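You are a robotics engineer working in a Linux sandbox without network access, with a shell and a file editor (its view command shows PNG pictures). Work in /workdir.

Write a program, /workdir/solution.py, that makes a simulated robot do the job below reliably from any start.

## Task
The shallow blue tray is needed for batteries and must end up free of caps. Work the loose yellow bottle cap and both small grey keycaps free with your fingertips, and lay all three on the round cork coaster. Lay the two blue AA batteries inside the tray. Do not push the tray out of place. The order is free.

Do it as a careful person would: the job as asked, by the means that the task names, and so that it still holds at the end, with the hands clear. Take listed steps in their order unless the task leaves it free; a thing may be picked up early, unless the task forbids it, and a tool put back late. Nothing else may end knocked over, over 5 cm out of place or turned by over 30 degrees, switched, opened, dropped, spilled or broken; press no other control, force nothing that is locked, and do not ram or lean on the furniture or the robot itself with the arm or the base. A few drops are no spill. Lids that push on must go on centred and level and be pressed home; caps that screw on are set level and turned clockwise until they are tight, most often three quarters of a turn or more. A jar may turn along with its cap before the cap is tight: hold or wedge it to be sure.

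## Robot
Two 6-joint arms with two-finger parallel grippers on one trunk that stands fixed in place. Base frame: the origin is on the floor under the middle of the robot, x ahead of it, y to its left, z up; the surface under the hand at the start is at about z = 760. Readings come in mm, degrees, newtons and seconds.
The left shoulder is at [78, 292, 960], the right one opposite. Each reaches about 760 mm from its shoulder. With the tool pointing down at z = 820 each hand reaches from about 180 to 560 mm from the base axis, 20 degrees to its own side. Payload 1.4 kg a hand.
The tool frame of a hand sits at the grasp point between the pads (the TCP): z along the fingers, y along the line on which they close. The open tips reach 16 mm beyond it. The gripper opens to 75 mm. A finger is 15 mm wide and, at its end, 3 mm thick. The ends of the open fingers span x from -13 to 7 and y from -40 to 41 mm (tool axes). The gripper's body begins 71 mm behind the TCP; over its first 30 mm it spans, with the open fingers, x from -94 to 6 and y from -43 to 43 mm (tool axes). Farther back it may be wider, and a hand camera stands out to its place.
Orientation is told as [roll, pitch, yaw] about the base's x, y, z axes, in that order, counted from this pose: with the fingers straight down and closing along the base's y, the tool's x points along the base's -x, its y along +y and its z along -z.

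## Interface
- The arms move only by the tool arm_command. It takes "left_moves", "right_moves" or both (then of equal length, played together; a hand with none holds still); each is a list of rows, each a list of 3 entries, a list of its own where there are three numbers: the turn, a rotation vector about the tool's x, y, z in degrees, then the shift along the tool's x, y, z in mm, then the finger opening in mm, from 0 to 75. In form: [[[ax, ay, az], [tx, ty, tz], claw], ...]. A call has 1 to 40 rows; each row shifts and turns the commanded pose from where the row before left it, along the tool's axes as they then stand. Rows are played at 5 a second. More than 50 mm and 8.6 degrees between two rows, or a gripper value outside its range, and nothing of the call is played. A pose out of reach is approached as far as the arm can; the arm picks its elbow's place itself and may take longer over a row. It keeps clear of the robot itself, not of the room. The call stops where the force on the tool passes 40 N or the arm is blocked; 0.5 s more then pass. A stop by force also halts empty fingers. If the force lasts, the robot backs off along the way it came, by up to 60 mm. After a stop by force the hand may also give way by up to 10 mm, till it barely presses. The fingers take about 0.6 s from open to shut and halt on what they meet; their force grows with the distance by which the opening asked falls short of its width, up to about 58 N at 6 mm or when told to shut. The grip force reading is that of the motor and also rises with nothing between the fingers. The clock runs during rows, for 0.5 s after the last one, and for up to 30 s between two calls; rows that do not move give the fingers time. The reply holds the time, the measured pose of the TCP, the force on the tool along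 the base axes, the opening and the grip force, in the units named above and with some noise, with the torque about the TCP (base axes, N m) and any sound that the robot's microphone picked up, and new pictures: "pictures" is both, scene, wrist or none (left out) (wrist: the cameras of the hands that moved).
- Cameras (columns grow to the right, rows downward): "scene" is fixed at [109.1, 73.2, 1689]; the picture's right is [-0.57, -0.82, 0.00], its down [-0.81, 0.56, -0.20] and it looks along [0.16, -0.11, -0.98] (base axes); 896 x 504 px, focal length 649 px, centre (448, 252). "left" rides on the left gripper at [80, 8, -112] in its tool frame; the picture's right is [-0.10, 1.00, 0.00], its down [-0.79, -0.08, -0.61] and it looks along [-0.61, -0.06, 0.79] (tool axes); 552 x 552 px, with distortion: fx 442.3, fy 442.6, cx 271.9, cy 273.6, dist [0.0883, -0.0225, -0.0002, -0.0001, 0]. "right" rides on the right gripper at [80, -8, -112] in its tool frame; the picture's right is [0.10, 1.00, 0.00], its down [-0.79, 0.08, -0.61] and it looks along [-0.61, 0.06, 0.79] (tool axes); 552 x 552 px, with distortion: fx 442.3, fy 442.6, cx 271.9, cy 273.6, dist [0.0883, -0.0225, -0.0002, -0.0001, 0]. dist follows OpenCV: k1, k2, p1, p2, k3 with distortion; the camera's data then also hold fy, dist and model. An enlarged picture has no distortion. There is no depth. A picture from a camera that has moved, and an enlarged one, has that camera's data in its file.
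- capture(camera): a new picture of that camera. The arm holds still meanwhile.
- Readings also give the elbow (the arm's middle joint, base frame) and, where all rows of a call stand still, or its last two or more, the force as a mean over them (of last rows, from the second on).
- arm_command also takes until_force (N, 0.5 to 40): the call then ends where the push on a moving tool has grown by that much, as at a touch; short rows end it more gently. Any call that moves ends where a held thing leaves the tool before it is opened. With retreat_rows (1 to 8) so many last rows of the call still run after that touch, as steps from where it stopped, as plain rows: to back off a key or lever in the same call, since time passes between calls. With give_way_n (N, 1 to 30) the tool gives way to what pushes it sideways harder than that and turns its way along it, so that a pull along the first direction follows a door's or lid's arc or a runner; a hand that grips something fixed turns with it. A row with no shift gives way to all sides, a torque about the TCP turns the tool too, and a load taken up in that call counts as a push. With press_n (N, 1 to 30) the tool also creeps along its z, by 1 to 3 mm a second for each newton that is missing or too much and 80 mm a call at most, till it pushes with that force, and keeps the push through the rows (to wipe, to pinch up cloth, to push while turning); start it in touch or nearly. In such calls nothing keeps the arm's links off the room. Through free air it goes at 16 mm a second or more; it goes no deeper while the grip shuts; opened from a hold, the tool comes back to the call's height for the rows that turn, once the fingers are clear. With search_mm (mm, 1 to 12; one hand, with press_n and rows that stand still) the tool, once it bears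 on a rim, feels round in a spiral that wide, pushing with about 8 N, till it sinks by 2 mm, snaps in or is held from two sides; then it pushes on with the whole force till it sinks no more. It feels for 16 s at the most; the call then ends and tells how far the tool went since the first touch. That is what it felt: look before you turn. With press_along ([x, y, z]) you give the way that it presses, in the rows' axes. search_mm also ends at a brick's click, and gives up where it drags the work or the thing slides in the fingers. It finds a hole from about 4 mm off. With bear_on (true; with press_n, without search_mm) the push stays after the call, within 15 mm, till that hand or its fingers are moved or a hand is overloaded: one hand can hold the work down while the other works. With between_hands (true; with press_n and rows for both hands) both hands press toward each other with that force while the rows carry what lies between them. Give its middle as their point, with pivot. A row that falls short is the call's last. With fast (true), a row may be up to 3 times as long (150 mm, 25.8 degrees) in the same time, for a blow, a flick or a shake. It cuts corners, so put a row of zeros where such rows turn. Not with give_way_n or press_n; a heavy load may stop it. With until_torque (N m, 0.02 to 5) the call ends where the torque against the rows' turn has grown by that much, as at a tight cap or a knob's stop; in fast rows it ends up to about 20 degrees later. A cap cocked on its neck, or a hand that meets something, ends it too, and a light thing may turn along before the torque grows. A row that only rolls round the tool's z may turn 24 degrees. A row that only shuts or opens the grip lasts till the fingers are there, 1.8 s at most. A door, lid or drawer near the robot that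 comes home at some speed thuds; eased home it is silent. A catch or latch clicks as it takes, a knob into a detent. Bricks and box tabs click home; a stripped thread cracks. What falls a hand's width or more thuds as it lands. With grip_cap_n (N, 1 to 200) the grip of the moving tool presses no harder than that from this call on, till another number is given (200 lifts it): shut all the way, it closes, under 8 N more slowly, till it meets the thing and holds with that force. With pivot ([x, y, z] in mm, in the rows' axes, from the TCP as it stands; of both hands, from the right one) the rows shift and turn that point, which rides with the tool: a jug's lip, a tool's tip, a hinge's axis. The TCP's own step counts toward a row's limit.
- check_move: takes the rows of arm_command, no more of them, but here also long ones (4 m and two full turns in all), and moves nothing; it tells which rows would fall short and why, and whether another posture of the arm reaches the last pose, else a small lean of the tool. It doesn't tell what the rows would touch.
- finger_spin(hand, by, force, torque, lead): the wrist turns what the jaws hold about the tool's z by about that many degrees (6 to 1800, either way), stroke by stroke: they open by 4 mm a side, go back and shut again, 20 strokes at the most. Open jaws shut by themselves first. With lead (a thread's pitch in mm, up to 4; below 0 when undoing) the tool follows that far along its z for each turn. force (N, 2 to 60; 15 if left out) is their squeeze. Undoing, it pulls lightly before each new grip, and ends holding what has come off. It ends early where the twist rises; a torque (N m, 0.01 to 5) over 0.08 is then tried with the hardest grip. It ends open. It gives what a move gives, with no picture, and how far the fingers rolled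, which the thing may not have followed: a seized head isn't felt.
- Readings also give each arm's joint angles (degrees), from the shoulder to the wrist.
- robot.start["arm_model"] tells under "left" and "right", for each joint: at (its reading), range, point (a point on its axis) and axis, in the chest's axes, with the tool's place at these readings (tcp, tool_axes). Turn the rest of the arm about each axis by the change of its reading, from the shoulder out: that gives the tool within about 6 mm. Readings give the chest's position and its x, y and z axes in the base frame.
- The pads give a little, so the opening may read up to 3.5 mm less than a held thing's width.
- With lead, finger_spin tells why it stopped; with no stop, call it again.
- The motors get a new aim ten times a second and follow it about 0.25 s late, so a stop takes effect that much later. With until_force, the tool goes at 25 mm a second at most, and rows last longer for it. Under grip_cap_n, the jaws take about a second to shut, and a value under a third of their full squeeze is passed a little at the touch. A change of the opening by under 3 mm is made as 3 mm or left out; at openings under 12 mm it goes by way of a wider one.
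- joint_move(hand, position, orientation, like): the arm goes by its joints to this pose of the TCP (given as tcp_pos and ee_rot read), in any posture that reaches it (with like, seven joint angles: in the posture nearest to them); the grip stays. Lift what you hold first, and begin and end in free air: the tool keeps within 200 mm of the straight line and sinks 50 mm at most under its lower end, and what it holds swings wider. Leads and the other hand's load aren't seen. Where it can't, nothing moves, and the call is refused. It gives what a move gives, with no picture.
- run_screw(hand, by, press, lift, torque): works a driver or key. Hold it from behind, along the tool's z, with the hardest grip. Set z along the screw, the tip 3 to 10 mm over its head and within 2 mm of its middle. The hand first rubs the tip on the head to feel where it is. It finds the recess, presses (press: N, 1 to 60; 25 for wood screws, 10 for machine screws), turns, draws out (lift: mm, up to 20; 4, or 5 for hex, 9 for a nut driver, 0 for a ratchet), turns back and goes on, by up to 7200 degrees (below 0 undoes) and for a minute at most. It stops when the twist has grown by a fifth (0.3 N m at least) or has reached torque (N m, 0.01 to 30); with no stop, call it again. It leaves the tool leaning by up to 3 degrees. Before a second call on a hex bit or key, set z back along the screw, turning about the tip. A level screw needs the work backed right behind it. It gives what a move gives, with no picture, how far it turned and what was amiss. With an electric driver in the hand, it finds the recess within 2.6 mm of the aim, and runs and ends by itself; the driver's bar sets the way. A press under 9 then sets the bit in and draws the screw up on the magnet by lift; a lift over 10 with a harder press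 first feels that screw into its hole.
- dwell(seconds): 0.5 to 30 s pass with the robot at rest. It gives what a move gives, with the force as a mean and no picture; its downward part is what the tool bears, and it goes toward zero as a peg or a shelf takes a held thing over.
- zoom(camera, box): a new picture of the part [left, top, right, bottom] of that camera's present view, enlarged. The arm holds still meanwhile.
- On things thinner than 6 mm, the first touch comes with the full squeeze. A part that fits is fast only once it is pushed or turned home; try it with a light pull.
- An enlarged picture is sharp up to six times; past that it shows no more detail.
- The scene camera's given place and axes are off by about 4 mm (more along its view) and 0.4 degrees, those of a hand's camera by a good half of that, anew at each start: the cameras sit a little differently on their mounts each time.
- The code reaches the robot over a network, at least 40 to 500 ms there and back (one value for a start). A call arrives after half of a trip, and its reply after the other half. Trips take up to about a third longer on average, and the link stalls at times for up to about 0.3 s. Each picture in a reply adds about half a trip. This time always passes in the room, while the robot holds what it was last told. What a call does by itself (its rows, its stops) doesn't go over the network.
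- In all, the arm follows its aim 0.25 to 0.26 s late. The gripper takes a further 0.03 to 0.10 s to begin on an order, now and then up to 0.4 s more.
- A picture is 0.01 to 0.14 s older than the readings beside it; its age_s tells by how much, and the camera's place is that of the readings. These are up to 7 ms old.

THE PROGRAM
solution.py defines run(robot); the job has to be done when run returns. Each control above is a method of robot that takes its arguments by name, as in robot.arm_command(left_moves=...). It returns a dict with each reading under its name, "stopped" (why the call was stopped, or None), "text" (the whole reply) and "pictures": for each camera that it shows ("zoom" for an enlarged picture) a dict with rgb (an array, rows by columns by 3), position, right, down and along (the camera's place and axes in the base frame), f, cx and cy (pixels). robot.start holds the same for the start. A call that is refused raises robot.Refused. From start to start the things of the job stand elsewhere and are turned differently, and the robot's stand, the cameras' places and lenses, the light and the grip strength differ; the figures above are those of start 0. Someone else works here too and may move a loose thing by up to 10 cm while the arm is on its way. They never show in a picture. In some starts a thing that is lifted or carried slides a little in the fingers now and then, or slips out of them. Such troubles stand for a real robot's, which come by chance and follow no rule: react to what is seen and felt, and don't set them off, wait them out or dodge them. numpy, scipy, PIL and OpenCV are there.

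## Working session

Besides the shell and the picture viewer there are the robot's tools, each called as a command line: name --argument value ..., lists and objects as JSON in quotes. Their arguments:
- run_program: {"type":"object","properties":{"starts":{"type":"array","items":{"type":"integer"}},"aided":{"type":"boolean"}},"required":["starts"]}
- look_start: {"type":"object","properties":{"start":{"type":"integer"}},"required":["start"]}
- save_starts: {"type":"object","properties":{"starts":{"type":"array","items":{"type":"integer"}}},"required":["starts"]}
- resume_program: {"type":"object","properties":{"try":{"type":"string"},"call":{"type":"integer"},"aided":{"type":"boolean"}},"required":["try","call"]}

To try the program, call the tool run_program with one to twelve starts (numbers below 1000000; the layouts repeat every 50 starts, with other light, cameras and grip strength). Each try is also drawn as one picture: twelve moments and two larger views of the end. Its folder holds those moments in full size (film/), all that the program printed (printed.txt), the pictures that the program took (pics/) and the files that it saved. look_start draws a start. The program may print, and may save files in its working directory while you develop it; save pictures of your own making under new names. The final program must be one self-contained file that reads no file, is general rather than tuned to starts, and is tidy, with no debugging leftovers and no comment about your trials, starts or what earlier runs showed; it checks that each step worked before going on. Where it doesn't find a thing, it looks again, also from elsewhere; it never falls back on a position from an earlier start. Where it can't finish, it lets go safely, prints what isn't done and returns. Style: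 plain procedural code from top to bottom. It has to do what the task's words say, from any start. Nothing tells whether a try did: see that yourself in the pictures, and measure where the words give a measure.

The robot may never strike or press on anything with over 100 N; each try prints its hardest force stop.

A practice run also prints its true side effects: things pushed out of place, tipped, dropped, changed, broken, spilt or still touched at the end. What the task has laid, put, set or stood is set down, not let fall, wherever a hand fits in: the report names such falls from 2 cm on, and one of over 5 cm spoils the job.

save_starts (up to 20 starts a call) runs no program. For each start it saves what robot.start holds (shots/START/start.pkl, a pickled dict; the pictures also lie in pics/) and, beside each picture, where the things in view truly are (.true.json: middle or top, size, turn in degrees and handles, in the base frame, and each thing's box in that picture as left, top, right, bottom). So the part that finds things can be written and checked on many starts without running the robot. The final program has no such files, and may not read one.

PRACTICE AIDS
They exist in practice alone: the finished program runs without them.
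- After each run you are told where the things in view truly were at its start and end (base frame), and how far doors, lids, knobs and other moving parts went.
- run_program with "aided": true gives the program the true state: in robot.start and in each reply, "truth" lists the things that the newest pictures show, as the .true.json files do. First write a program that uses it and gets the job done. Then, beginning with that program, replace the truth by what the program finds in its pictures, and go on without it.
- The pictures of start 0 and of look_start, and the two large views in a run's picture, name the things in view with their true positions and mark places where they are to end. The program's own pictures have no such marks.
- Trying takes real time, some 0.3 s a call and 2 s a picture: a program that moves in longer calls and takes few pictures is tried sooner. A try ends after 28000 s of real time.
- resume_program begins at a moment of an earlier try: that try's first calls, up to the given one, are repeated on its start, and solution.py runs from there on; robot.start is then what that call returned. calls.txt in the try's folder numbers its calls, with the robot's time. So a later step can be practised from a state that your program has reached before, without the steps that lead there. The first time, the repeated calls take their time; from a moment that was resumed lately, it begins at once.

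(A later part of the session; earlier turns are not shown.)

View /workdir/dev/v.png

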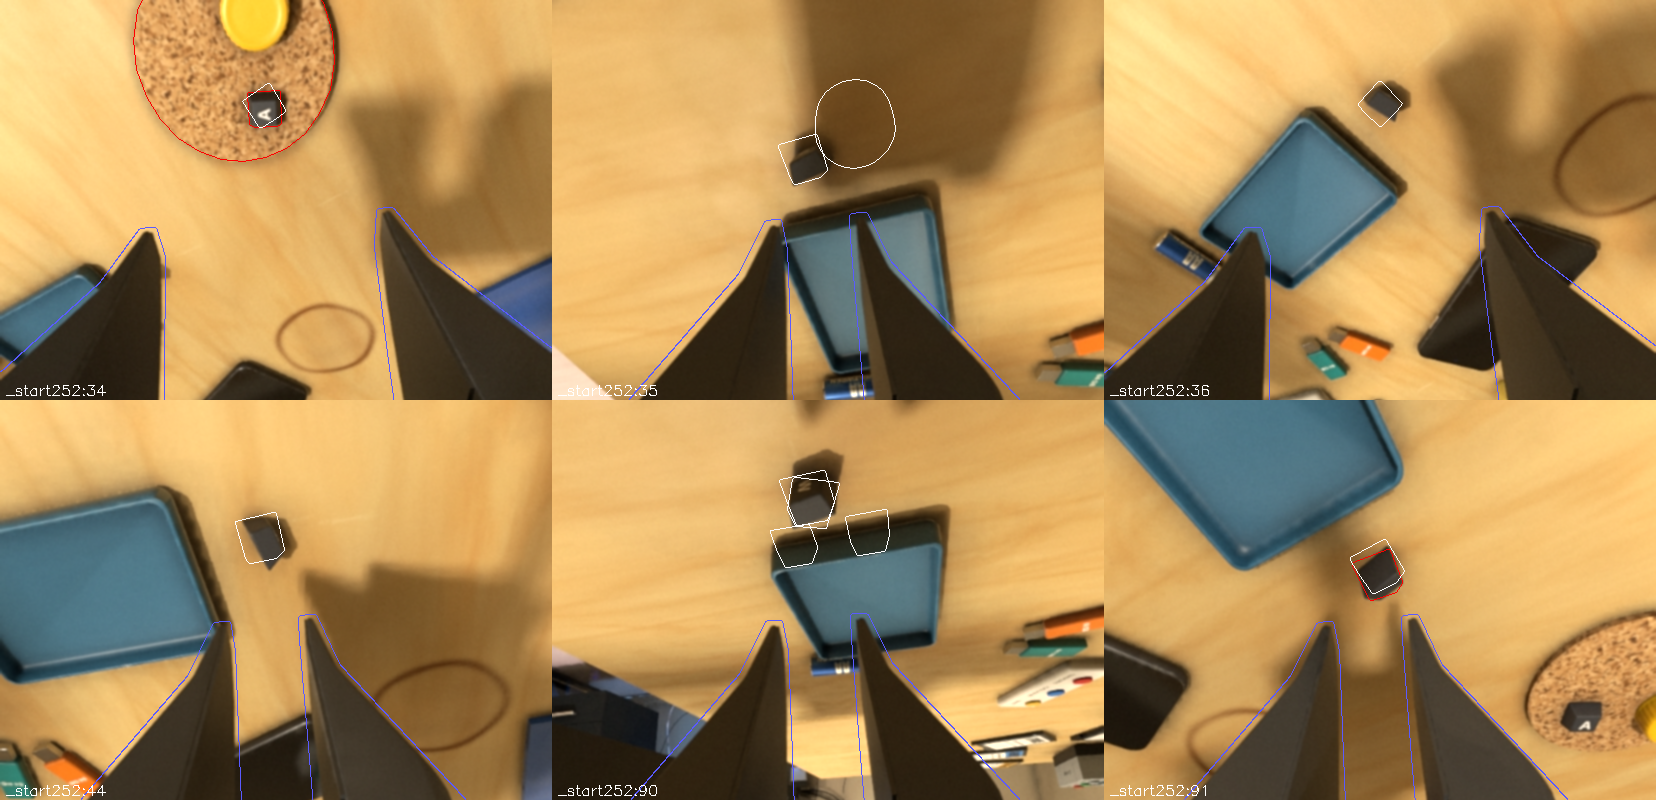

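```bash
cd /workdir && wc -l src/*.py && cat src/e_plan.py
```

```text
  226 src/a_geometry.py
  453 src/b_vision.py
  117 src/c_motion.py
  255 src/d_survey.py
  126 src/e_plan.py
  182 src/f_job.py
 1359 total
# ---------------------------------------------------------------- planning

@lru_cache(maxsize=64)
def finger_ends(opening):
    return np.vstack([finger_points(opening, side, np.linspace(16, -12, 9), 5) for side in (-1, 1)])


def fingers_at(pose, opening):
    return pose[0] + finger_ends(opening) @ pose[1].T


def tip_height(pose, opening):
    return fingers_at(pose, opening)[:, 2].min()


def clearance(world, points, but=None):
    """How far points stay from the tray's walls and from the things that lie about."""
    least = np.inf
    for thing in world['things']:
        if thing is but or thing['kind'] == 'coaster':
            continue
        beside, top = distance_from(thing, points), FLOOR[thing['rests_on']] + SIZE[thing['kind']][2]
        if thing['kind'] == 'tray':
            beside = np.abs(beside + TRAY_WALL / 2) - TRAY_WALL / 2
        least = min(least, np.maximum(beside, points[:, 2] - top).min())
    return least


def grip_pose(thing, axes, opening):
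    """The hand's pose with a thing between the fingers and their tips just clear of what it rests on."""
    position = np.r_[thing['pose'][:2], 0.0] - axes @ GRIP_POINT
    tips = FLOOR[thing['rests_on']] + TIP_GAP + 2.0 * (thing['kind'] == 'cap')
    return raised((position, axes), tips - tip_height((position, axes), opening))


def grips(world, thing):
    """Ways to put the open fingers round a thing. The roomy and upright ones have the most merit."""
    kind = thing['kind']
    step = {'cap': 10, 'keycap': 90, 'battery': 180}[kind]
    gaps = (4.5, 5.5, 6.0) if kind == 'keycap' else (3.0, 4.0, 5.0, 6.0)
    ways = []
    for yaw, lean, roll, gap in product(thing['pose'][2] + np.arange(0, 360, step), LEANS, rolls(kind), gaps):
        opening = TOP_WIDTH[kind] + 2 * gap
        pose = grip_pose(thing, tool_axes(yaw, lean, roll), opening)
        room = min(gap, clearance(world, fingers_at(pose, opening), but=thing))
        if room > -1:
            merit = room - 0.03 * lean - 0.15 * abs(roll) - sum(alike(pose, other) for other in world['failed_grips'])
            ways.append({'pose': pose, 'yaw': yaw, 'lean': lean, 'opening': opening, 'room': room, 'merit': merit})
    return ways


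def adjusted(world, thing, grip):
    """A grip's pose for where the thing now lies, or None if that calls for a new plan."""
    pose = grip_pose(thing, grip['pose'][1], grip['opening'])
    roomy = clearance(world, fingers_at(pose, grip['opening']), but=thing) > min(grip['room'], 4.0) - 1.5
    return pose if roomy and apart(pose[0], grip['pose'][0]) < 22 and turned(thing, grip['yaw']) < 7 else None


def rolls(kind):
    """A battery may be held rolled about its own axis, which lets the arm reach farther out and nearer in."""
    return (0, -8, 8, -15, 15, -22, 22) if kind == 'battery' else (0,)


def make_load(thing, pose, lean):
    """A thing as the fingers hold it, with its hull in the tool's frame."""
    kind = thing['kind']
    foot = min(FLOOR[thing['rests_on']], tip_height(pose, SIZE[kind][1]) - 1.5)
    hull = (to_world(thing['pose'], solid(kind), foot) - pose[0]) @ pose[1]
    hull[:, 1] -= hull[:, 1].mean()
    return {'kind': kind, 'hull': hull, 'lean': lean, 'taken_at': pose, 'thing': thing, 'obstacles': []}


def berths(world, kind):
    """Places on the coaster or in the tray, each with a merit. Those near the edge leave room for the other things."""
    goal = known(world, GOAL[kind])[0]
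    if goal['kind'] == 'coaster':
        places = [(23 * np.cos(angle), 23 * np.sin(angle), 0.0) for angle in np.radians(np.arange(0, 360, 60))]
    else:
        places = [(x, y, -0.1 * abs(x) - 0.05 * abs(abs(y) - 22))
                  for x, y in product((-15, 0, 15), (-30, -22, 0, 22, 30)) if x or y]
    return [(to_world(goal['pose'], [x, y, 0]), merit) for x, y, merit in places]


def plan_laying(robot, world, arm, load, favoured=None):
    """The best way to let go of a load, level as it was taken up, or None if the arm reaches none.

    The far side is filled first, so that nothing has to be carried over what lies there already.
    """
    kind = load['kind']
    opening = SIZE[kind][1] + 2 * RELEASE_GAP
    goal = known(world, GOAL[kind])[0]
    usual = goal['pose'][2] if kind == 'battery' else bearing(arm, goal['pose'])
    source = load['taken_at'][0]
    ways = []
    for (place, merit), turn, roll in product(berths(world, kind), range(-180, 180, 15), rolls(kind)):
        axes = tool_axes(usual + turn, load['lean'], roll)
        hull = load['hull'] @ axes.T
        pose = np.r_[place[:2] - hull[:, :2].mean(axis=0), FLOOR[goal['kind']] - hull[:, 2].min()], axes
        pose = raised(pose, max(0.5, FLOOR[goal['kind']] + TIP_GAP - tip_height(pose, opening)))
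        inside = -distance_from(goal, pose[0] + hull).max() - TRAY_WALL * (goal['kind'] == 'tray')
        spacing = min(inside, clearance(world, pose[0] + hull, but=load['thing']))
        room = min(spacing, clearance(world, fingers_at(pose, opening), but=load['thing']))
        if room > 0.5:
            merit += min(room, AMPLE_ROOM) - 0.5 * max(0.0, 10 - spacing)
            merit -= 0.1 * abs(roll) + 0.015 * abs(wrapped(turn, 180))
            merit += 0.02 * (apart(place, source) - apart(goal['pose'], source) - 30)
            merit -= 3.0 * any(apart(pose[0], obstacle) < 15 for obstacle in load['obstacles'])
            merit += 2.0 * (favoured is not None and alike(pose, favoured))
            ways.append({'pose': pose, 'merit': merit})
    return best_reached(robot, arm, ways, CARRY)


def plan_taking(robot, world, thing):
    """An arm and a grip with which a thing can be both taken and laid where it belongs, or None."""
    ways = grips(world, thing)
    for arm in world['arms'][::-1] if thing['kind'] == 'battery' else world['arms']:
        best, best_merit = None, -np.inf
        for lean in LEANS:
            worthwhile = [way for way in ways if way['lean'] == lean and way['merit'] + AMPLE_ROOM - 0.3 > best_merit]
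            grip = best_reached(robot, arm, worthwhile, APPROACH)
            laying = grip and plan_laying(robot, world, arm, make_load(thing, grip['pose'], lean))
            if laying and grip['merit'] + laying['merit'] > best_merit:
                best, best_merit = grip, grip['merit'] + laying['merit']
        if best:
            return dict(best, arm=arm)
    return None
```

```bash
cd /workdir && cat src/f_job.py
```

```text
# ---------------------------------------------------------------- the job

def holds(arm):
    return arm['load'] is not None and arm['width'] > 5


def sight(robot, world, arm, thing):
    """Looks, and tells whether a thing's place is known. For one that keeps hiding close up, the tray's will do."""
    gauged = look(robot, world, arm)
    return thing['just_seen'] or gauged and thing['rests_on'] == 'tray' and thing.get('misses', 0) >= 2


def line_up(robot, world, thing, grip):
    """Brings the open fingers over a thing by sight. Gives the pose in which to grip, or None if it is not there."""
    arm = grip['arm']
    make_way(robot, world, arm)
    rise(robot, arm, 45.0)
    arm['opening'] = grip['opening']
    move(robot, arm, raised(grip['pose'], APPROACH))
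    pose = adjusted(world, thing, grip) if sight(robot, world, arm, thing) else None
    if pose is None:
        return None
    midway = (APPROACH + HOVER) / 2
    move(robot, arm, raised(pose, midway), SLOW)
    for height in (HOVER, midway):
        move(robot, arm, raised(pose, height), SLOW)
        if sight(robot, world, arm, thing):
            return adjusted(world, thing, dict(grip, pose=pose))
    return None


def pinch(robot, thing, grip, pose):
    """Shuts the fingers. A keycap tapers, so its width tells of a grip that is too high: that is made anew, deeper."""
    arm = grip['arm']
    set_fingers(robot, arm, 0.0)
    if thing['kind'] == 'keycap' and TOP_WIDTH['keycap'] - 2 < arm['width'] < FIRM_WIDTH - 1:
        height = hand_pose(arm)[0][2] - min((FIRM_WIDTH - arm['width']) / KEYCAP_TAPER, 4.0)
        set_fingers(robot, arm, grip['opening'])
        move(robot, arm, raised(pose, height - pose[0][2]), SLOW, may_touch=True)
        set_fingers(robot, arm, 0.0)


def take(robot, world, thing, grip):
    """Picks a thing up and tells whether the fingers hold it."""
    arm = grip['arm']
    pose = line_up(robot, world, thing, grip)
    if pose is None:
        thing.update(checked=thing['just_seen'], misses=thing.get('misses', 0) + (not thing['just_seen']))
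        return False
    thing['checked'] = False
    if lower(robot, arm, pose, 9.0 if thing['rests_on'] == 'desk' else 0.0) < 4:
        pinch(robot, thing, grip, pose)
        if 0.45 * SIZE[thing['kind']][1] < arm['width'] < grip['opening'] - 2:
            arm['load'] = make_load(thing, hand_pose(arm), grip['lean'])
            forget(world, thing)
            move(robot, arm, raised(hand_pose(arm), CARRY), SLOW)
            return holds(arm)
        set_fingers(robot, arm, grip['opening'])
    rise(robot, arm, 35.0)
    return False


def release(robot, world, arm):
    """Opens the fingers a little and draws them straight up. The thing is taken to lie where they were."""
    kind = arm['load']['kind']
    position, axes = hand_pose(arm)
    place = position + axes @ arm['load']['hull'].mean(axis=0)
    pose = np.r_[place[:2], np.degrees(np.arctan2(-axes[0, 1], axes[1, 1]))]
    set_fingers(robot, arm, max(arm['width'], SIZE[kind][1]) + 2 * RELEASE_GAP)
    arm['load'] = None
    world['things'].append({'kind': kind, 'pose': pose, 'rests_on': support_at(world, pose), 'checked': False})
    rise(robot, arm, 35.0)


def note_obstacle(load, pose):
    """For a load that met something on its way down: shuns that place, and allows for it having slid in the fingers."""
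    load['obstacles'].append(pose[0])
    load['hull'][:, 0] += 3.0 * np.sign(load['hull'][:, 0] - load['hull'][:, 0].mean())


def lay(robot, world, arm):
    """Carries the load low to where it belongs, looks again and sets it down. Tells whether it did."""
    kind = GOAL[arm['load']['kind']]
    over = None
    for _ in range(8):
        laying = holds(arm) and search(robot, world, kind) and plan_laying(robot, world, arm, arm['load'], over)
        if not laying or not holds(arm):
            return False
        pose, goal = laying['pose'], known(world, kind)[0]
        if over is None or not alike(pose, over):
            over = raised(pose, CARRY)
            move(robot, arm, over, STEADY)
            look(robot, world, arm)
            if goal['just_seen']:
                continue
        elif lower(robot, arm, pose) < 8 and holds(arm):
            release(robot, world, arm)
            return True
        else:
            note_obstacle(arm['load'], pose)
        if holds(arm):
            inspect(robot, world, goal)
        over = None
    return False


def let_go(robot, world, arm):
    """Empties a hand: what it still holds goes back where it was taken from."""
    if holds(arm):
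        pose = arm['load']['taken_at']
        rise(robot, arm, CARRY)
        move(robot, arm, raised(pose, CARRY), STEADY)
        lower(robot, arm, pose)
    if holds(arm):
        release(robot, world, arm)
    elif arm['load']:
        world['last_place'][arm['load']['kind']] = hand_pose(arm)[0][:2]
        arm['load'] = None
        rise(robot, arm, 35.0)


def take_stock(robot, world):
    """Looks at every thing that was touched or doubted since it was last seen, and searches for the missing ones."""
    for kind in ('tray', 'coaster', 'cap', 'keycap', 'battery'):
        for thing in known(world, kind):
            if not thing['checked']:
                inspect(robot, world, thing)
        search(robot, world, kind)


def next_task(robot, world):
    """The next thing to move, with a grip for it: the tray is emptied, and room is made in it, before it is filled."""
    def waiting(kind):
        return [thing for thing in known(world, kind) if known(world, GOAL[kind]) and not is_home(world, thing)]

    in_the_way = [thing for thing in known(world, 'battery')
                  if waiting('battery') and is_home(world, thing) and blocks_tray(world, thing)]
    for thing in waiting('cap') + waiting('keycap') + in_the_way + waiting('battery'):
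        grip = plan_taking(robot, world, thing)
        if grip:
            return thing, grip
    return None, None


def unfinished(world):
    counts = {kind: COUNT[kind] - sum(is_home(world, thing) for thing in known(world, kind)) for kind in GOAL}
    return [f'{count} {kind} not brought to the {GOAL[kind]}' for kind, count in counts.items() if count]


def do_job(robot, world):
    """Moves one thing after the other till a last look at them all shows that nothing is left to move."""
    for arm in world['arms']:
        park(robot, arm)
    if not all(gauge(robot, world, arm) for arm in world['arms'][::-1]):
        return
    reviewed = False
    for _ in range(30):
        take_stock(robot, world)
        thing, grip = next_task(robot, world)
        if thing is None and reviewed:
            return
        reviewed = thing is None
        if reviewed:
            for other in world['things']:
                other['checked'] = other['just_seen']
        elif not (take(robot, world, thing, grip) and lay(robot, world, grip['arm'])):
            world['failed_grips'].append(grip['pose'])
            let_go(robot, world, grip['arm'])


def run(robot):
    world = {'arms': [make_arm(robot.start, name) for name in ('left', 'right')], 'things': [], 'refuted': [],
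             'failed_grips': [], 'last_place': {}}
    try:
        do_job(robot, world)
    except robot.Refused as refusal:
        print('A call was refused:', refusal)
    for arm in world['arms']:
        let_go(robot, world, arm)
        park(robot, arm)
    problems = unfinished(world)
    print('Not done: ' + '; '.join(problems) if problems else 'Done.')
```

```bash
cd /workdir && cat src/a_geometry.py src/c_motion.py
```

```text
"""Moves the bottle cap and both keycaps from the blue tray to the cork coaster, then lays both batteries in the tray.

The scene camera tells roughly where things are, and the hand cameras place them exactly. The tray's rim serves as the
gauge for each arm's joint offsets, and the fingertips as the gauge for each hand camera's mount.
Units are mm, degrees and newtons. A thing's pose is (x, y, yaw) on the desk; a hand's pose is (position, tool axes).
"""
from functools import lru_cache
from heapq import heappop, heappush
from itertools import product

import cv2
import numpy as np
from scipy.optimize import least_squares
from scipy.spatial.transform import Rotation

DESK = 760.0
FLOOR = {'desk': DESK, 'tray': DESK + 3.6, 'coaster': DESK + 6.0}
TRAY_WALL = 4.5
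PLAN_LEVEL = DESK + 9.0
BATTERY_RADIUS = 7.2
BAND = 11.6
SLEEVE = 37.5
SLEEVE_RADIUS = 6.8
WOOD = np.array([215.0, 170.0, 100.0])
CORK_TINT = np.array([1.0, -1.37, 0.4])

# Length, width, height and corner radius of each kind of thing, and how many of it there are.
SIZE = {'tray': (75.0, 110.0, 14.0, 6.0), 'coaster': (100.0, 100.0, 6.0, 50.0), 'cap': (31.5, 31.5, 13.0, 15.75),
        'battery': (50.5, 14.4, 14.4, 1.0), 'keycap': (18.0, 18.0, 9.0, 1.0)}
COUNT = {'tray': 1, 'coaster': 1, 'cap': 1, 'battery': 2, 'keycap': 2}
GOAL = {'cap': 'coaster', 'keycap': 'coaster', 'battery': 'tray'}

# A finger's cross-sections from the tip up: z, front x, back x and thickness in the tool frame.
FINGER = np.array([[16.0, 6.0, -6.0, 2.8], [-11.7, 6.6, -27.8, 7.2], [-60.0, 7.5, -68.0, 26.5]])
GRIP_POINT = np.array([2.0, 0.0, 13.0])
GRIP_FORCE = 14.0
RELEASE_GAP = 3.5
AMPLE_ROOM = 7.0
BATTERY_LANE = 34.0
TIP_GAP = 3.9
TOP_WIDTH = {'cap': 31.5, 'keycap': 13.0, 'battery': 14.4}
KEYCAP_TAPER = 0.53
FIRM_WIDTH = 16.0
APPROACH = 55.0
HOVER = 20.0
CARRY = 26.0
LEANS = (5, 12, 19, 26, 33, 40)

FINGERS_DOWN = np.diag([-1.0, 1.0, -1.0])
JOINTS = [0, 1, 3, 4, 5, 6]
FAST, STEADY, SLOW = 45.0, 25.0, 8.0
FRICTION_LAG = np.array([0.15, 0.68, 0.45, 0.33, 0.2, 0.22])
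OFFSET_SPREAD = np.array([1.0, 1.5, 2.0, 2.5, 1.5, 3.0])
TCP_SPREAD = 7.0
NEAR_BODY = 335.0
ELBOW_UP = np.array([0.0, 45.0, 80.0, 35.0, 90.0, 0.0])
JOINT_MARGIN = np.array([[10, 10], [10, 10], [27, 12], [12, 14], [25, 25], [10, 10]])


# ---------------------------------------------------------------- geometry

def rotation(vector):
    return cv2.Rodrigues(np.radians(np.array(vector, float)))[0]


def tool_axes(yaw, lean=0.0, roll=0.0):
    """Fingers down, with their tips leaning forward by lean and to the left by roll, all turned by yaw."""
    return rotation([0, 0, yaw]) @ rotation([roll, 0, 0]) @ rotation([0, -lean, 0]) @ FINGERS_DOWN


def turn_between(axes, other):
    """The rotation vector, in the first axes, that leads to the other ones."""
    return Rotation.from_matrix(axes.T @ other).as_rotvec(degrees=True)


def raised(pose, height):
    return pose[0] + [0, 0, height], pose[1]


def apart(a, b):
    return float(np.hypot(a[0] - b[0], a[1] - b[1]))


def alike(pose, other):
    """Whether two poses of a hand are nearly the same, their height apart."""
    return apart(pose[0], other[0]) < 7 and np.trace(pose[1].T @ other[1]) > 1 + 2 * np.cos(np.radians(5))


def wrapped(angle, period=360.0):
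    return (angle + period / 2) % period - period / 2


def turned(thing, yaw):
    """By how much a thing is turned from a yaw, its symmetry allowed for."""
    period = {'keycap': 90, 'battery': 180}.get(thing['kind'])
    return abs(wrapped(thing['pose'][2] - yaw, period)) if period else 0.0


def to_world(pose, points, foot=0.0):
    return np.asarray(points, float) @ rotation([0, 0, pose[2]]).T + [pose[0], pose[1], foot]


def to_local(pose, points):
    return (np.asarray(points, float)[..., :2] - pose[:2]) @ rotation([0, 0, pose[2]])[:2, :2]


def box_distance(points, half, radius):
    """Signed distance of points from a rounded box about the origin; below zero inside."""
    beyond = np.abs(points) - (np.asarray(half) - radius)
    return np.linalg.norm(np.maximum(beyond, 0), axis=-1) + np.minimum(beyond.max(axis=-1), 0) - radius


def distance_from(thing, points):
    length, width, _, radius = SIZE[thing['kind']]
    return box_distance(to_local(thing['pose'], points), (length / 2, width / 2), radius)


def contour(kind, z=0.0, inset=0.0):
    """A thing's outline at one height, in its own frame."""
    length, width, _, radius = SIZE[kind]
    angles = np.radians((np.linspace(0, 90, 7) + 90 * np.arange(4)[:, None]).ravel())
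    corners = np.repeat([[1, 1], [-1, 1], [-1, -1], [1, -1]], 7, axis=0)
    radius = max(radius - inset, 1.0)
    points = corners * (np.array([length, width]) / 2 - inset - radius) + radius * np.c_[np.cos(angles), np.sin(angles)]
    return np.c_[points, np.full(len(points), z)]


def solid(kind):
    """Points whose convex hull is the thing."""
    if kind == 'battery':
        length, width = SIZE[kind][:2]
        return np.array([(x, width / 2 * np.cos(angle), width / 2 * (1 + np.sin(angle)))
                         for x in np.linspace(-length / 2, length / 2, 7) for angle in np.radians(range(0, 360, 45))])
    layers = {'tray': [(14, 1), (13.7, 0.3), (13, 0), (0, 0)], 'cap': [(13, 2.8), (12.2, 0.9), (10.2, 0), (0, 0)],
              'keycap': [(9, 2.7), (0, 0.3)], 'coaster': [(6, 0), (0, 0)]}
    return np.vstack([contour(kind, z, inset) for z, inset in layers[kind]])


def finger_points(opening, side, levels, across=2):
    """Points on the inner and outer face of one finger at the given tool z levels."""
    points = []
    for z in levels:
        front, back, thickness = (np.interp(-z, -FINGER[:, 0], FINGER[:, k]) for k in (1, 2, 3))
        points += [(x, side * (opening / 2 + y), z) for x in np.linspace(front, back, across) for y in (0, thickness)]
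    return np.array(points)


# ---------------------------------------------------------------- kinematics

def make_arm(start, name):
    model = start['arm_model'][name]
    part = {key: np.array(model[key], float)[JOINTS] for key in ('at', 'range', 'point', 'axis')}
    arm = {'name': name, 'zero': part['at'], 'range': part['range'], 'points': part['point'],
           'axes': part['axis'] / np.linalg.norm(part['axis'], axis=1, keepdims=True),
           'chest': np.array(start['chest position'], float), 'tcp': np.array(model['tcp'], float),
           'tool': Rotation.from_matrix(np.transpose(model['tool_axes'])).as_matrix(),
           'offsets': np.zeros(6), 'bias': np.zeros(3), 'mount': np.zeros(3), 'sag': np.zeros(6),
           'side': 1 if name == 'left' else -1, 'opening': 75.0, 'load': None, 'parked': False, 'gauged': False,
           'mount_gauged': False}
    take_readings(arm, start)
    shift = forward(arm, ELBOW_UP)[2][:3] / TCP_SPREAD
    arm['doubt'] = np.linalg.inv(np.diag(OFFSET_SPREAD ** -2) + shift.T @ shift)
    arm['aim'] = arm['joints']
    return arm


def take_readings(arm, reply):
    name = arm['name']
    axes = Rotation.from_euler('xyz', reply[name + '_ee_rot'], degrees=True).as_matrix() @ FINGERS_DOWN
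    read = reply[name + '_tcp_pos'] + arm['bias'], axes
    arm['joints'] = inverse(arm, read, np.array(reply[name + '_joint angles'], float)[JOINTS])[0]
    arm['width'] = reply[name + '_width']
    arm['lift_force'] = reply[name + '_contact_force'][2]


def forward(arm, joints):
    """The TCP's position, the tool's axes, and the TCP's shift and turn for a degree of each joint."""
    turn, shift, axes, points = np.eye(3), arm['chest'] + arm['bias'], [], []
    for axis, point, angle in zip(arm['axes'], arm['points'], joints - arm['zero']):
        axes.append(turn @ axis)
        points.append(turn @ point + shift)
        step = rotation(axis * angle)
        shift = shift + turn @ (point - step @ point)
        turn = turn @ step
    position = turn @ arm['tcp'] + shift
    return position, turn @ arm['tool'], np.hstack([np.radians(np.cross(axes, position - points)), axes]).T


def inverse(arm, pose, joints):
    """Joint angles for a pose, and whether they reach it."""
    weight = np.array([1, 1, 1, 3.5, 3.5, 3.5])
    for _ in range(30):
        position, axes, jacobian = forward(arm, joints)
        error = weight * np.r_[pose[0] - position, axes @ turn_between(axes, pose[1])]
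        if np.linalg.norm(error) < 0.02:
            return joints, True
        jacobian = weight[:, None] * jacobian
        step = np.linalg.solve(jacobian.T @ jacobian + 0.01 * np.eye(6), jacobian.T @ error)
        joints = joints + step * min(1.0, 25 / np.abs(step).max())
    return joints, False


def hand_pose(arm):
    """Where the hand truly is: the readings, corrected by the joint offsets."""
    return forward(arm, arm['joints'] + arm['offsets'])[:2]


def bearing(arm, point):
    """The direction of a point from the arm's first axis."""
    way = np.asarray(point)[:2] - (arm['chest'] + arm['bias'] + arm['points'][0])[:2]
    return np.degrees(np.arctan2(way[1], way[0]))


def joints_for(arm, pose):
    """Elbow-up joint angles for a pose, and whether they reach it."""
    way = bearing(arm, pose[0])
    twist = wrapped(np.degrees(np.arctan2(-pose[1][0, 1], pose[1][1, 1])) - way)
    return inverse(arm, pose, ELBOW_UP + [-arm['side'] * way, 0, 0, 0, 0, arm['side'] * twist])


def strain(arm, pose):
    """What it costs to take a pose: a stretched arm moves coarsely, and a pose out of reach costs without end."""
    joints, reached = joints_for(arm, pose)
    joints = joints - arm['offsets']
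    spare = np.c_[joints - arm['range'][:, 0], arm['range'][:, 1] - joints]
    return 0.1 * max(0.0, 55 - joints[2]) if reached and (spare > JOINT_MARGIN).all() else np.inf
# ---------------------------------------------------------------- moving

def rows_to(arm, aim, pace):
    """Rows along a straight line from the arm's present aim to a new one. The tool turns as the joints turn it."""
    def turns(count):
        axes = [forward(arm, joints)[1] for joints in np.linspace(arm['aim'], aim, count + 1)]
        return [(before, turn_between(before, after)) for before, after in zip(axes, axes[1:])]

    way = forward(arm, aim)[0] - forward(arm, arm['aim'])[0]
    turn = 10 * max(np.linalg.norm(vector) for _, vector in turns(10))
    count = int(min(max(np.linalg.norm(way) / pace, turn / 7) + 1, 38))
    return [[vector.tolist(), (way @ axes / count).tolist(), arm['opening']] for axes, vector in turns(count)]


def clears_body(robot, arm, pose):
    """Whether a pose leaves a margin to the robot's own body. Near that, the robot is asked."""
    if pose[0][0] > NEAR_BODY:
        return True
    aim = joints_for(arm, (pose[0] - [6, 0, 8], pose[1]))[0] - arm['offsets']
    return 'last pose' not in robot.check_move(**{arm['name'] + '_moves': rows_to(arm, aim, FAST)})['text']


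def best_reached(robot, arm, ways, height):
    """The way with the most merit, once its strain is taken off; it has to be in reach from a height above, too."""
    queue = sorted((-way['merit'], k, False) for k, way in enumerate(ways))
    while queue and queue[0][0] < np.inf:
        cost, k, rated = heappop(queue)
        pose = ways[k]['pose']
        if not rated:
            heappush(queue, (cost + strain(arm, pose) - 0.1, k, True))
        elif strain(arm, raised(pose, height)) < np.inf and clears_body(robot, arm, pose):
            return dict(ways[k], merit=-cost - 0.1)
    return None


def still_rows(arm, count):
    return [[[0.0, 0.0, 0.0], [0.0, 0.0, 0.0], arm['opening']]] * count


def play(robot, arm, rows, **options):
    """Plays rows and tells whether they ran to their end. If not, the robot aims anew at where the hand is."""
    gentle = arm['load'] or arm['opening'] == 0
    reply = robot.arm_command(**{arm['name'] + '_moves': rows}, grip_cap_n=GRIP_FORCE if gentle else 200, **options)
    take_readings(arm, reply)
    arm['picture'] = reply['pictures'].get(arm['name'])
    arm['parked'] = False
    if reply['stopped'] or 'out of reach' in reply['text']:
        arm['aim'] = arm['joints']
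        return False
    return True


def move(robot, arm, pose, pace=FAST, may_touch=False):
    """Takes the hand to a pose. Each joint is aimed past its goal by as much as friction and sag hold it back."""
    wanted = joints_for(arm, pose)[0] - arm['offsets']
    change = wanted - arm['joints']
    aim = np.where(np.abs(change) > 0.08, wanted + np.sign(change) * FRICTION_LAG + arm['sag'], arm['aim'])
    rows = rows_to(arm, aim, pace) + still_rows(arm, 1)
    arm['aim'] = aim
    arrived = play(robot, arm, rows)
    if arrived and not may_touch:
        trust = 0.45 * (np.abs(change) > 0.08) if pace <= SLOW else 0.35 * (np.abs(change) > 1.5)
        arm['sag'] = arm['sag'] + trust * np.clip(wanted - arm['joints'], -0.6, 0.6)
    return arrived


def set_fingers(robot, arm, opening):
    """Opens or shuts the fingers. That shakes the joints, so these are first relieved of their lead."""
    aim = arm['aim'] + np.clip(arm['joints'] + arm['sag'] - arm['aim'], -FRICTION_LAG, FRICTION_LAG)
    rows = rows_to(arm, aim, SLOW) + still_rows(arm, 2)
    arm['aim'], arm['opening'] = aim, float(opening)
    play(robot, arm, rows + still_rows(arm, 6))


def lower(robot, arm, pose, depth=0.0):
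    """Goes straight down in steps to a pose, or some depth beyond it, unless the hand bears on something before.

    Well above the pose a sticking joint can feign that, so there it takes two steps to tell. Gives the height left.
    """
    for height in (17.0, 13.0):
        move(robot, arm, raised(pose, height), SLOW)
    for _ in range(3):
        if apart(hand_pose(arm)[0], pose[0]) > 1.8:
            move(robot, arm, raised(pose, 13.0), SLOW)
    lagging = False
    for height in (7.0, 3.0, 0.0, -3.0, -6.0, -9.0):
        arrived = move(robot, arm, raised(pose, height), SLOW, may_touch=height <= 0)
        left_over = hand_pose(arm)[0][2] - pose[0][2]
        lagged, lagging = lagging, left_over > height + (4.5 if height >= 0 else 2.0)
        bears = not arrived or lagging and (lagged or left_over < 4)
        if bears or left_over < (1.8 if height <= 0 else 0.5) - depth:
            break
    return left_over


def rise(robot, arm, height):
    """Goes straight up till the fingertips are that high over the desk."""
    pose = hand_pose(arm)
    short = DESK + height - tip_height(pose, arm['width'])
    if short > 5:
        move(robot, arm, raised(pose, short), SLOW)


def park(robot, arm):
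    if not arm['parked']:
        rise(robot, arm, 40.0)
        arm['opening'] = 75.0
        arm['parked'] = move(robot, arm, (np.array([230.0, 310.0 * arm['side'], 980.0]), tool_axes(0.0)))


def make_way(robot, world, arm):
    """Parks the other arm."""
    for other in world['arms']:
        if other is not arm and not other['load']:
            park(robot, other)
```

```bash
cd /workdir && cat src/d_survey.py; cat dev/edit.py; cat dev/build.sh; cat dev/fault.py
```

```text
# ---------------------------------------------------------------- keeping track of things

def known(world, kind):
    return [thing for thing in world['things'] if thing['kind'] == kind]


def missing(world, kind):
    held = [arm for arm in world['arms'] if arm['load'] and arm['load']['kind'] == kind]
    return COUNT[kind] - len(known(world, kind)) - len(held)


def contents(world, holder):
    return [thing for thing in world['things'] if thing['rests_on'] == holder['kind']]


def forget(world, thing):
    """Drops a thing from the records, along with what lies on it."""
    for other in contents(world, thing) + [thing]:
        world['things'] = [kept for kept in world['things'] if kept is not other]
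        world['last_place'][other['kind']] = other['pose'][:2]


def relocate(world, thing, pose):
    """Notes that a thing has just been seen at a pose, and shifts what lies on it along.

    All places are measured from the tray, so everything is shifted along with that.
    """
    others = [other for other in world['things'] if other is not thing]
    for other in others if thing['kind'] == 'tray' else contents(world, thing):
        place = to_world(pose, np.r_[to_local(thing['pose'], other['pose']), 0.0])
        other['pose'] = np.r_[place[:2], other['pose'][2] + pose[2] - thing['pose'][2]]
    thing.update(pose=pose, just_seen=True, checked=True)


def support_at(world, pose):
    for thing in known(world, 'tray') + known(world, 'coaster'):
        if distance_from(thing, pose[:2]) < 0:
            return thing['kind']
    return 'desk'


def is_home(world, thing):
    """Whether a thing lies wholly on the coaster, or inside the tray with both its ends well clear of the wall."""
    rim = contour(thing['kind'])
    if thing['kind'] == 'battery':
        rim = np.vstack([rim, np.outer([-1, 1], [SIZE['battery'][0] / 2 + TRAY_WALL + 2.5, 0, 0])])
    rim = to_world(thing['pose'], rim)
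    return any(distance_from(goal, rim).max() < 0 for goal in known(world, GOAL[thing['kind']]))


def blocks_tray(world, battery):
    """Whether a battery lies so askew in the tray that no lane is left free beside it."""
    rim = to_local(known(world, 'tray')[0]['pose'], to_world(battery['pose'], contour('battery')))
    inside = np.array(SIZE['tray'][:2]) / 2 - TRAY_WALL
    return max(*(inside - rim.max(axis=0)), *(inside + rim.min(axis=0))) < BATTERY_LANE


def track_tray(world, arm, view):
    """Gauges the arm on the tray if that is in view, and tells whether it was.

    An arm that sees it for the first time gets a bias, by which it agrees with the other arm on the tray's place.
    """
    for tray in known(world, 'tray'):
        seen = seen_share(view, tray) * (apart(tray['pose'], view['middle']) < view['sight'])
        pose = gauge_on_tray(arm, view, [tray['pose']], 1.5) if seen > 0.3 and arm['gauged'] else None
        if pose is not None:
            relocate(world, tray, pose)
            return True
        if seen < 0.6:
            return False
        tray['checked'] = False
    for tray in spot(view, 'tray'):
        likely = tray['seen'] > 0.7 and tray['score'] > 0.4 and tray['alone'] > 0.5
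        pose = gauge_on_tray(arm, view, [tray['pose'], tray['pose'] + [0, 0, 90]], 8.0) if likely else None
        if pose is not None:
            for old in known(world, 'tray'):
                if not arm['gauged'] and apart(old['pose'], pose) < 50:
                    arm['bias'][:2] += old['pose'][:2] - pose[:2]
                    pose[:2] = old['pose'][:2]
                forget(world, old)
            world['things'].append(dict(tray, pose=pose, just_seen=True, checked=True))
            return True
    return False


def add_context(world, view):
    """Adds to a view what is known already: what shows over the tray's rim, and which batteries were seen before.

    A battery is a deeper blue than the tray. Where one is known to lie any blue counts, since it pales in shadow.
    """
    trays, maps = known(world, 'tray'), view['maps']
    view['over_rim'] = covered_by(view, trays, -TRAY_WALL, (14.0, 30.0))
    view['batteries'] = [battery for battery in known(world, 'battery') if 'band' in battery]
    lying = [battery for battery in known(world, 'battery') if battery['rests_on'] == 'desk']
    expected = covered_by(view, lying, 10.0) & ~covered_by(view, trays, 3.0)
    maps['battery'] = np.where(expected, ramp(view['blue'], -0.1, 0.05), maps['battery'] * (1 - 0.8 * maps['tray']))


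def straddles_wall(world, thing):
    """Whether a find lies across the tray's wall, as no keycap can."""
    rim = to_world(thing['pose'], contour(thing['kind']))
    depths = [-distance_from(tray, rim) for tray in known(world, 'tray')]
    return any(depth.min() < TRAY_WALL / 2 < depth.max() for depth in depths)


def measure(world, view, kind):
    """The things of one kind near the middle of a view, each with its exact pose and a quality from 0 to 1."""
    found = []
    for thing in spot(view, kind):
        if thing['seen'] < (0.5 if kind == 'coaster' else 0.85) or apart(thing['pose'], view['middle']) > view['sight']:
            continue
        if kind != 'coaster':
            thing['rests_on'] = support_at(world, thing['pose'])
            ray = view['camera']['position'] - [*thing['pose'][:2], PLAN_LEVEL]
            thing['pose'][:2] += ray[:2] / ray[2] * (FLOOR[thing['rests_on']] + SIZE[kind][2] / 2 - PLAN_LEVEL)
        share = {'coaster': fit_coaster, 'battery': fit_battery}.get(kind, fit_cap)(view, thing)
        thing['quality'] = min(0.3 * thing['score'] + 0.7 * share, 2 * thing['score'] - 0.1)
        if thing['quality'] > 0.45 and not (kind == 'keycap' and straddles_wall(world, thing)):
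            found.append(thing)
    found.sort(key=lambda thing: -thing['quality'])
    return [thing for k, thing in enumerate(found)
            if all(distance_from(better, thing['pose']) > 3 for better in found[:k])]


def is_new(world, thing):
    """Whether a find is sure enough, and is neither part of a known thing nor something refuted before."""
    kind = thing['kind']
    overlaps = any(distance_from(other, thing['pose'][:2]) < 4 for other in world['things'] if other['kind'] in GOAL)
    refuted = any(other['kind'] == kind and apart(other['pose'], thing['pose']) < 12 for other in world['refuted'])
    stray = kind == 'keycap' and thing['rests_on'] == 'desk'
    sure = thing['quality'] > 0.6 + 0.08 * (refuted + stray)
    return sure and (kind == 'coaster' or thing['alone'] > (0.8 if stray else 0.5) and not overlaps)


def track(world, view, kind):
    """Updates the known things of a kind from a view, doubts those that fail to show, and adds missing ones."""
    found = measure(world, view, kind)
    pairs = sorted(product(known(world, kind), found), key=lambda pair: apart(pair[0]['pose'], pair[1]['pose']))
    for thing, find in pairs:
        sure = find['quality'] > 0.72 or kind == 'coaster'
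        shift = apart(thing['pose'], find['pose'])
        near = shift < 40 if sure else shift < 10 and turned(thing, find['pose'][2]) < 25
        if near and not thing['just_seen'] and not find.get('matched'):
            relocate(world, thing, find['pose'])
            thing.update(find)
            find['matched'] = True
    for thing in known(world, kind):
        in_sight = apart(thing['pose'], view['middle']) < view['sight'] - 15 and seen_share(view, thing) > 0.97
        if in_sight and not thing['just_seen']:
            thing['checked'] = False
    last_place = world['last_place'].get(kind, view['middle'])
    for find in sorted(found, key=lambda find: apart(find['pose'], last_place) / 600 - find['quality']):
        if missing(world, kind) and not find.get('matched') and is_new(world, find):
            world['things'].append(find)
            relocate(world, find, find['pose'])


def look(robot, world, arm):
    """Learns what a hand's camera shows. Tells whether the tray was gauged."""
    play(robot, arm, still_rows(arm, 1), pictures='wrist')
    if not arm['mount_gauged'] and not arm['load']:
        gauge_mount(arm, hand_view(arm, arm['picture']))
    for thing in world['things']:
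        thing['just_seen'] = False
    view = hand_view(arm, arm['picture'])
    gauged = track_tray(world, arm, view)
    add_context(world, view)
    if arm['load'] and arm['load']['kind'] == 'battery':
        fit_held_battery(view, arm['load'])
    if arm['gauged']:
        for kind in ('coaster', 'battery', 'cap', 'keycap'):
            track(world, view, kind)
    return gauged


def viewpoint(robot, arm, point, distance, twist=0.0, least_lean=0.0):
    """A pose that points the fingers at a place on the desk from some distance, or None if there is none."""
    ways = []
    for lean in np.arange(least_lean, 46.0, 5.0):
        axes = tool_axes(bearing(arm, point) + twist, lean)
        position = np.array([point[0], point[1], DESK + 8]) - axes @ (GRIP_POINT + [0, 0, distance])
        ways.append({'pose': (position, axes), 'merit': -0.1 * lean})
    best = best_reached(robot, arm, ways, 0.0)
    return best and best['pose']


def look_at(robot, world, arm, point, distance=130.0, twist=0.0, least_lean=0.0):
    pose = viewpoint(robot, arm, point, distance, twist, least_lean)
    if pose is None:
        return False
    make_way(robot, world, arm)
    rise(robot, arm, 35.0)
    if not arm['load']:
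        arm['opening'] = 75.0
    move(robot, arm, pose)
    return look(robot, world, arm)


def arm_for(world, point):
    """The arm to look at a place with: one that is loaded or out near it, else the one on its side."""
    busy = [arm for arm in world['arms'] if arm['load'] or not arm['parked'] and point[1] * arm['side'] > -90]
    return busy[0] if busy else world['arms'][0 if point[1] > 0 else 1]


def inspect(robot, world, thing):
    """Looks straight at a thing, from two sides if need be, and forgets it if it does not show."""
    arm = arm_for(world, thing['pose'])
    thing['checked'] = False
    for twist, least_lean in ((0, 0), (40, 15)):
        look_at(robot, world, arm, thing['pose'], 60.0 if arm['load'] else 120.0, twist, least_lean)
        if thing['checked'] or not any(other is thing for other in world['things']):
            return
    forget(world, thing)
    world['refuted'].append(thing)


def leads(robot, world, kind):
    """Places where the scene camera shows something like the thing, the likeliest first."""
    for arm in world['arms']:
        if not arm['load']:
            park(robot, arm)
    view = scene_view(world['arms'], robot.capture(camera='scene')['pictures']['scene'])
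    found = [thing for thing in spot(view, kind) if thing['score'] > 0.25 and thing['alone'] > 0.5]
    return [thing['pose'][:2] for thing in sorted(found, key=lambda thing: -thing['score'] * thing['alone'])]


def search(robot, world, kind):
    """Looks for missing things of a kind where one last was, where the scene camera suggests, then everywhere."""
    def look_through(points, distance):
        for point in points:
            if missing(world, kind) and all(apart(point, thing['pose']) > 20 for thing in known(world, kind)):
                look_at(robot, world, arm_for(world, point), point, distance)

    last_place = world['last_place'].get(kind)
    if last_place is not None:
        look_through([last_place], 170.0)
    if missing(world, kind):
        look_through(leads(robot, world, kind), 150.0)
    sweep = [(x, y) for y in (-330, -110, 110, 330) for x in (220, 320, 420, 520, 620)]
    centre = (400, -200 if kind == 'battery' else 100) if last_place is None else last_place
    look_through(sorted(sweep, key=lambda point: apart(point, centre)), 190.0)
    return not missing(world, kind)


def gauge(robot, world, arm):
    """Looks at the tray from three sides, which tells the arm's joint offsets."""
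    views = 0
    for twist, least_lean, distance in ((0, 0, 150), (35, 25, 110), (-35, 15, 110), (0, 30, 130), (15, 5, 130)):
        if views < 3 and (known(world, 'tray') or search(robot, world, 'tray')):
            tray = known(world, 'tray')[0]
            views += look_at(robot, world, arm, tray['pose'], distance, twist, least_lean)
            arm['gauged'] = views > 0
            if not tray['checked'] and any(other is tray for other in world['things']):
                inspect(robot, world, tray)
    return arm['gauged']
def edit(p,*pairs):
    p='/workdir/src/'+p;s=open(p).read()
    for a,b in pairs:
        if isinstance(a,tuple): a=s[s.index(a[0]):s.index(a[1]) if a[1] else None]
        assert a in s,a
        s=s.replace(a,b)
    open(p,'w').write(s)
cd /workdir
python - "$1" <<'P'
import sys,glob
s='\n\n\n'.join(open(f).read().strip('\n') for f in sorted(glob.glob('src/*.py')))+'\n'
if sys.argv[1]!='final': s+=open('dev/hook.py').read()
open('solution.py','w').write(s)
P

def _fault(f,robot,arm,rows,**k):
    rng=_S.setdefault('rng',np.random.default_rng(int(abs(np.sum(robot.start['left_tcp_pos']))*10)))
    load=arm['load']
    if load and arm['opening']==0 and arm['width']>5 and len(rows)>=4 and np.linalg.norm(rows[0][1])>3 and _S.get('drops',0)<5 and rng.random()<(.45 if np.linalg.norm(rows[0][1])>9 else .08):
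        _S['drops']=_S.get('drops',0)+1;n=int(rng.integers(2,len(rows)));w=arm['width']+14
        part=[list(r) for r in rows[:n]];part[-2][2]=part[-1][2]=w;z=[0.,0.,0.]
        _say('   !! DROP',load['kind'],n,len(rows));f(robot,arm,part+[[z,z,w]]*3+[[z,z,0.]]*6);arm['aim']=arm['joints'];return False
    return f(robot,arm,rows,**k)
_wrap('play',_fault)
```

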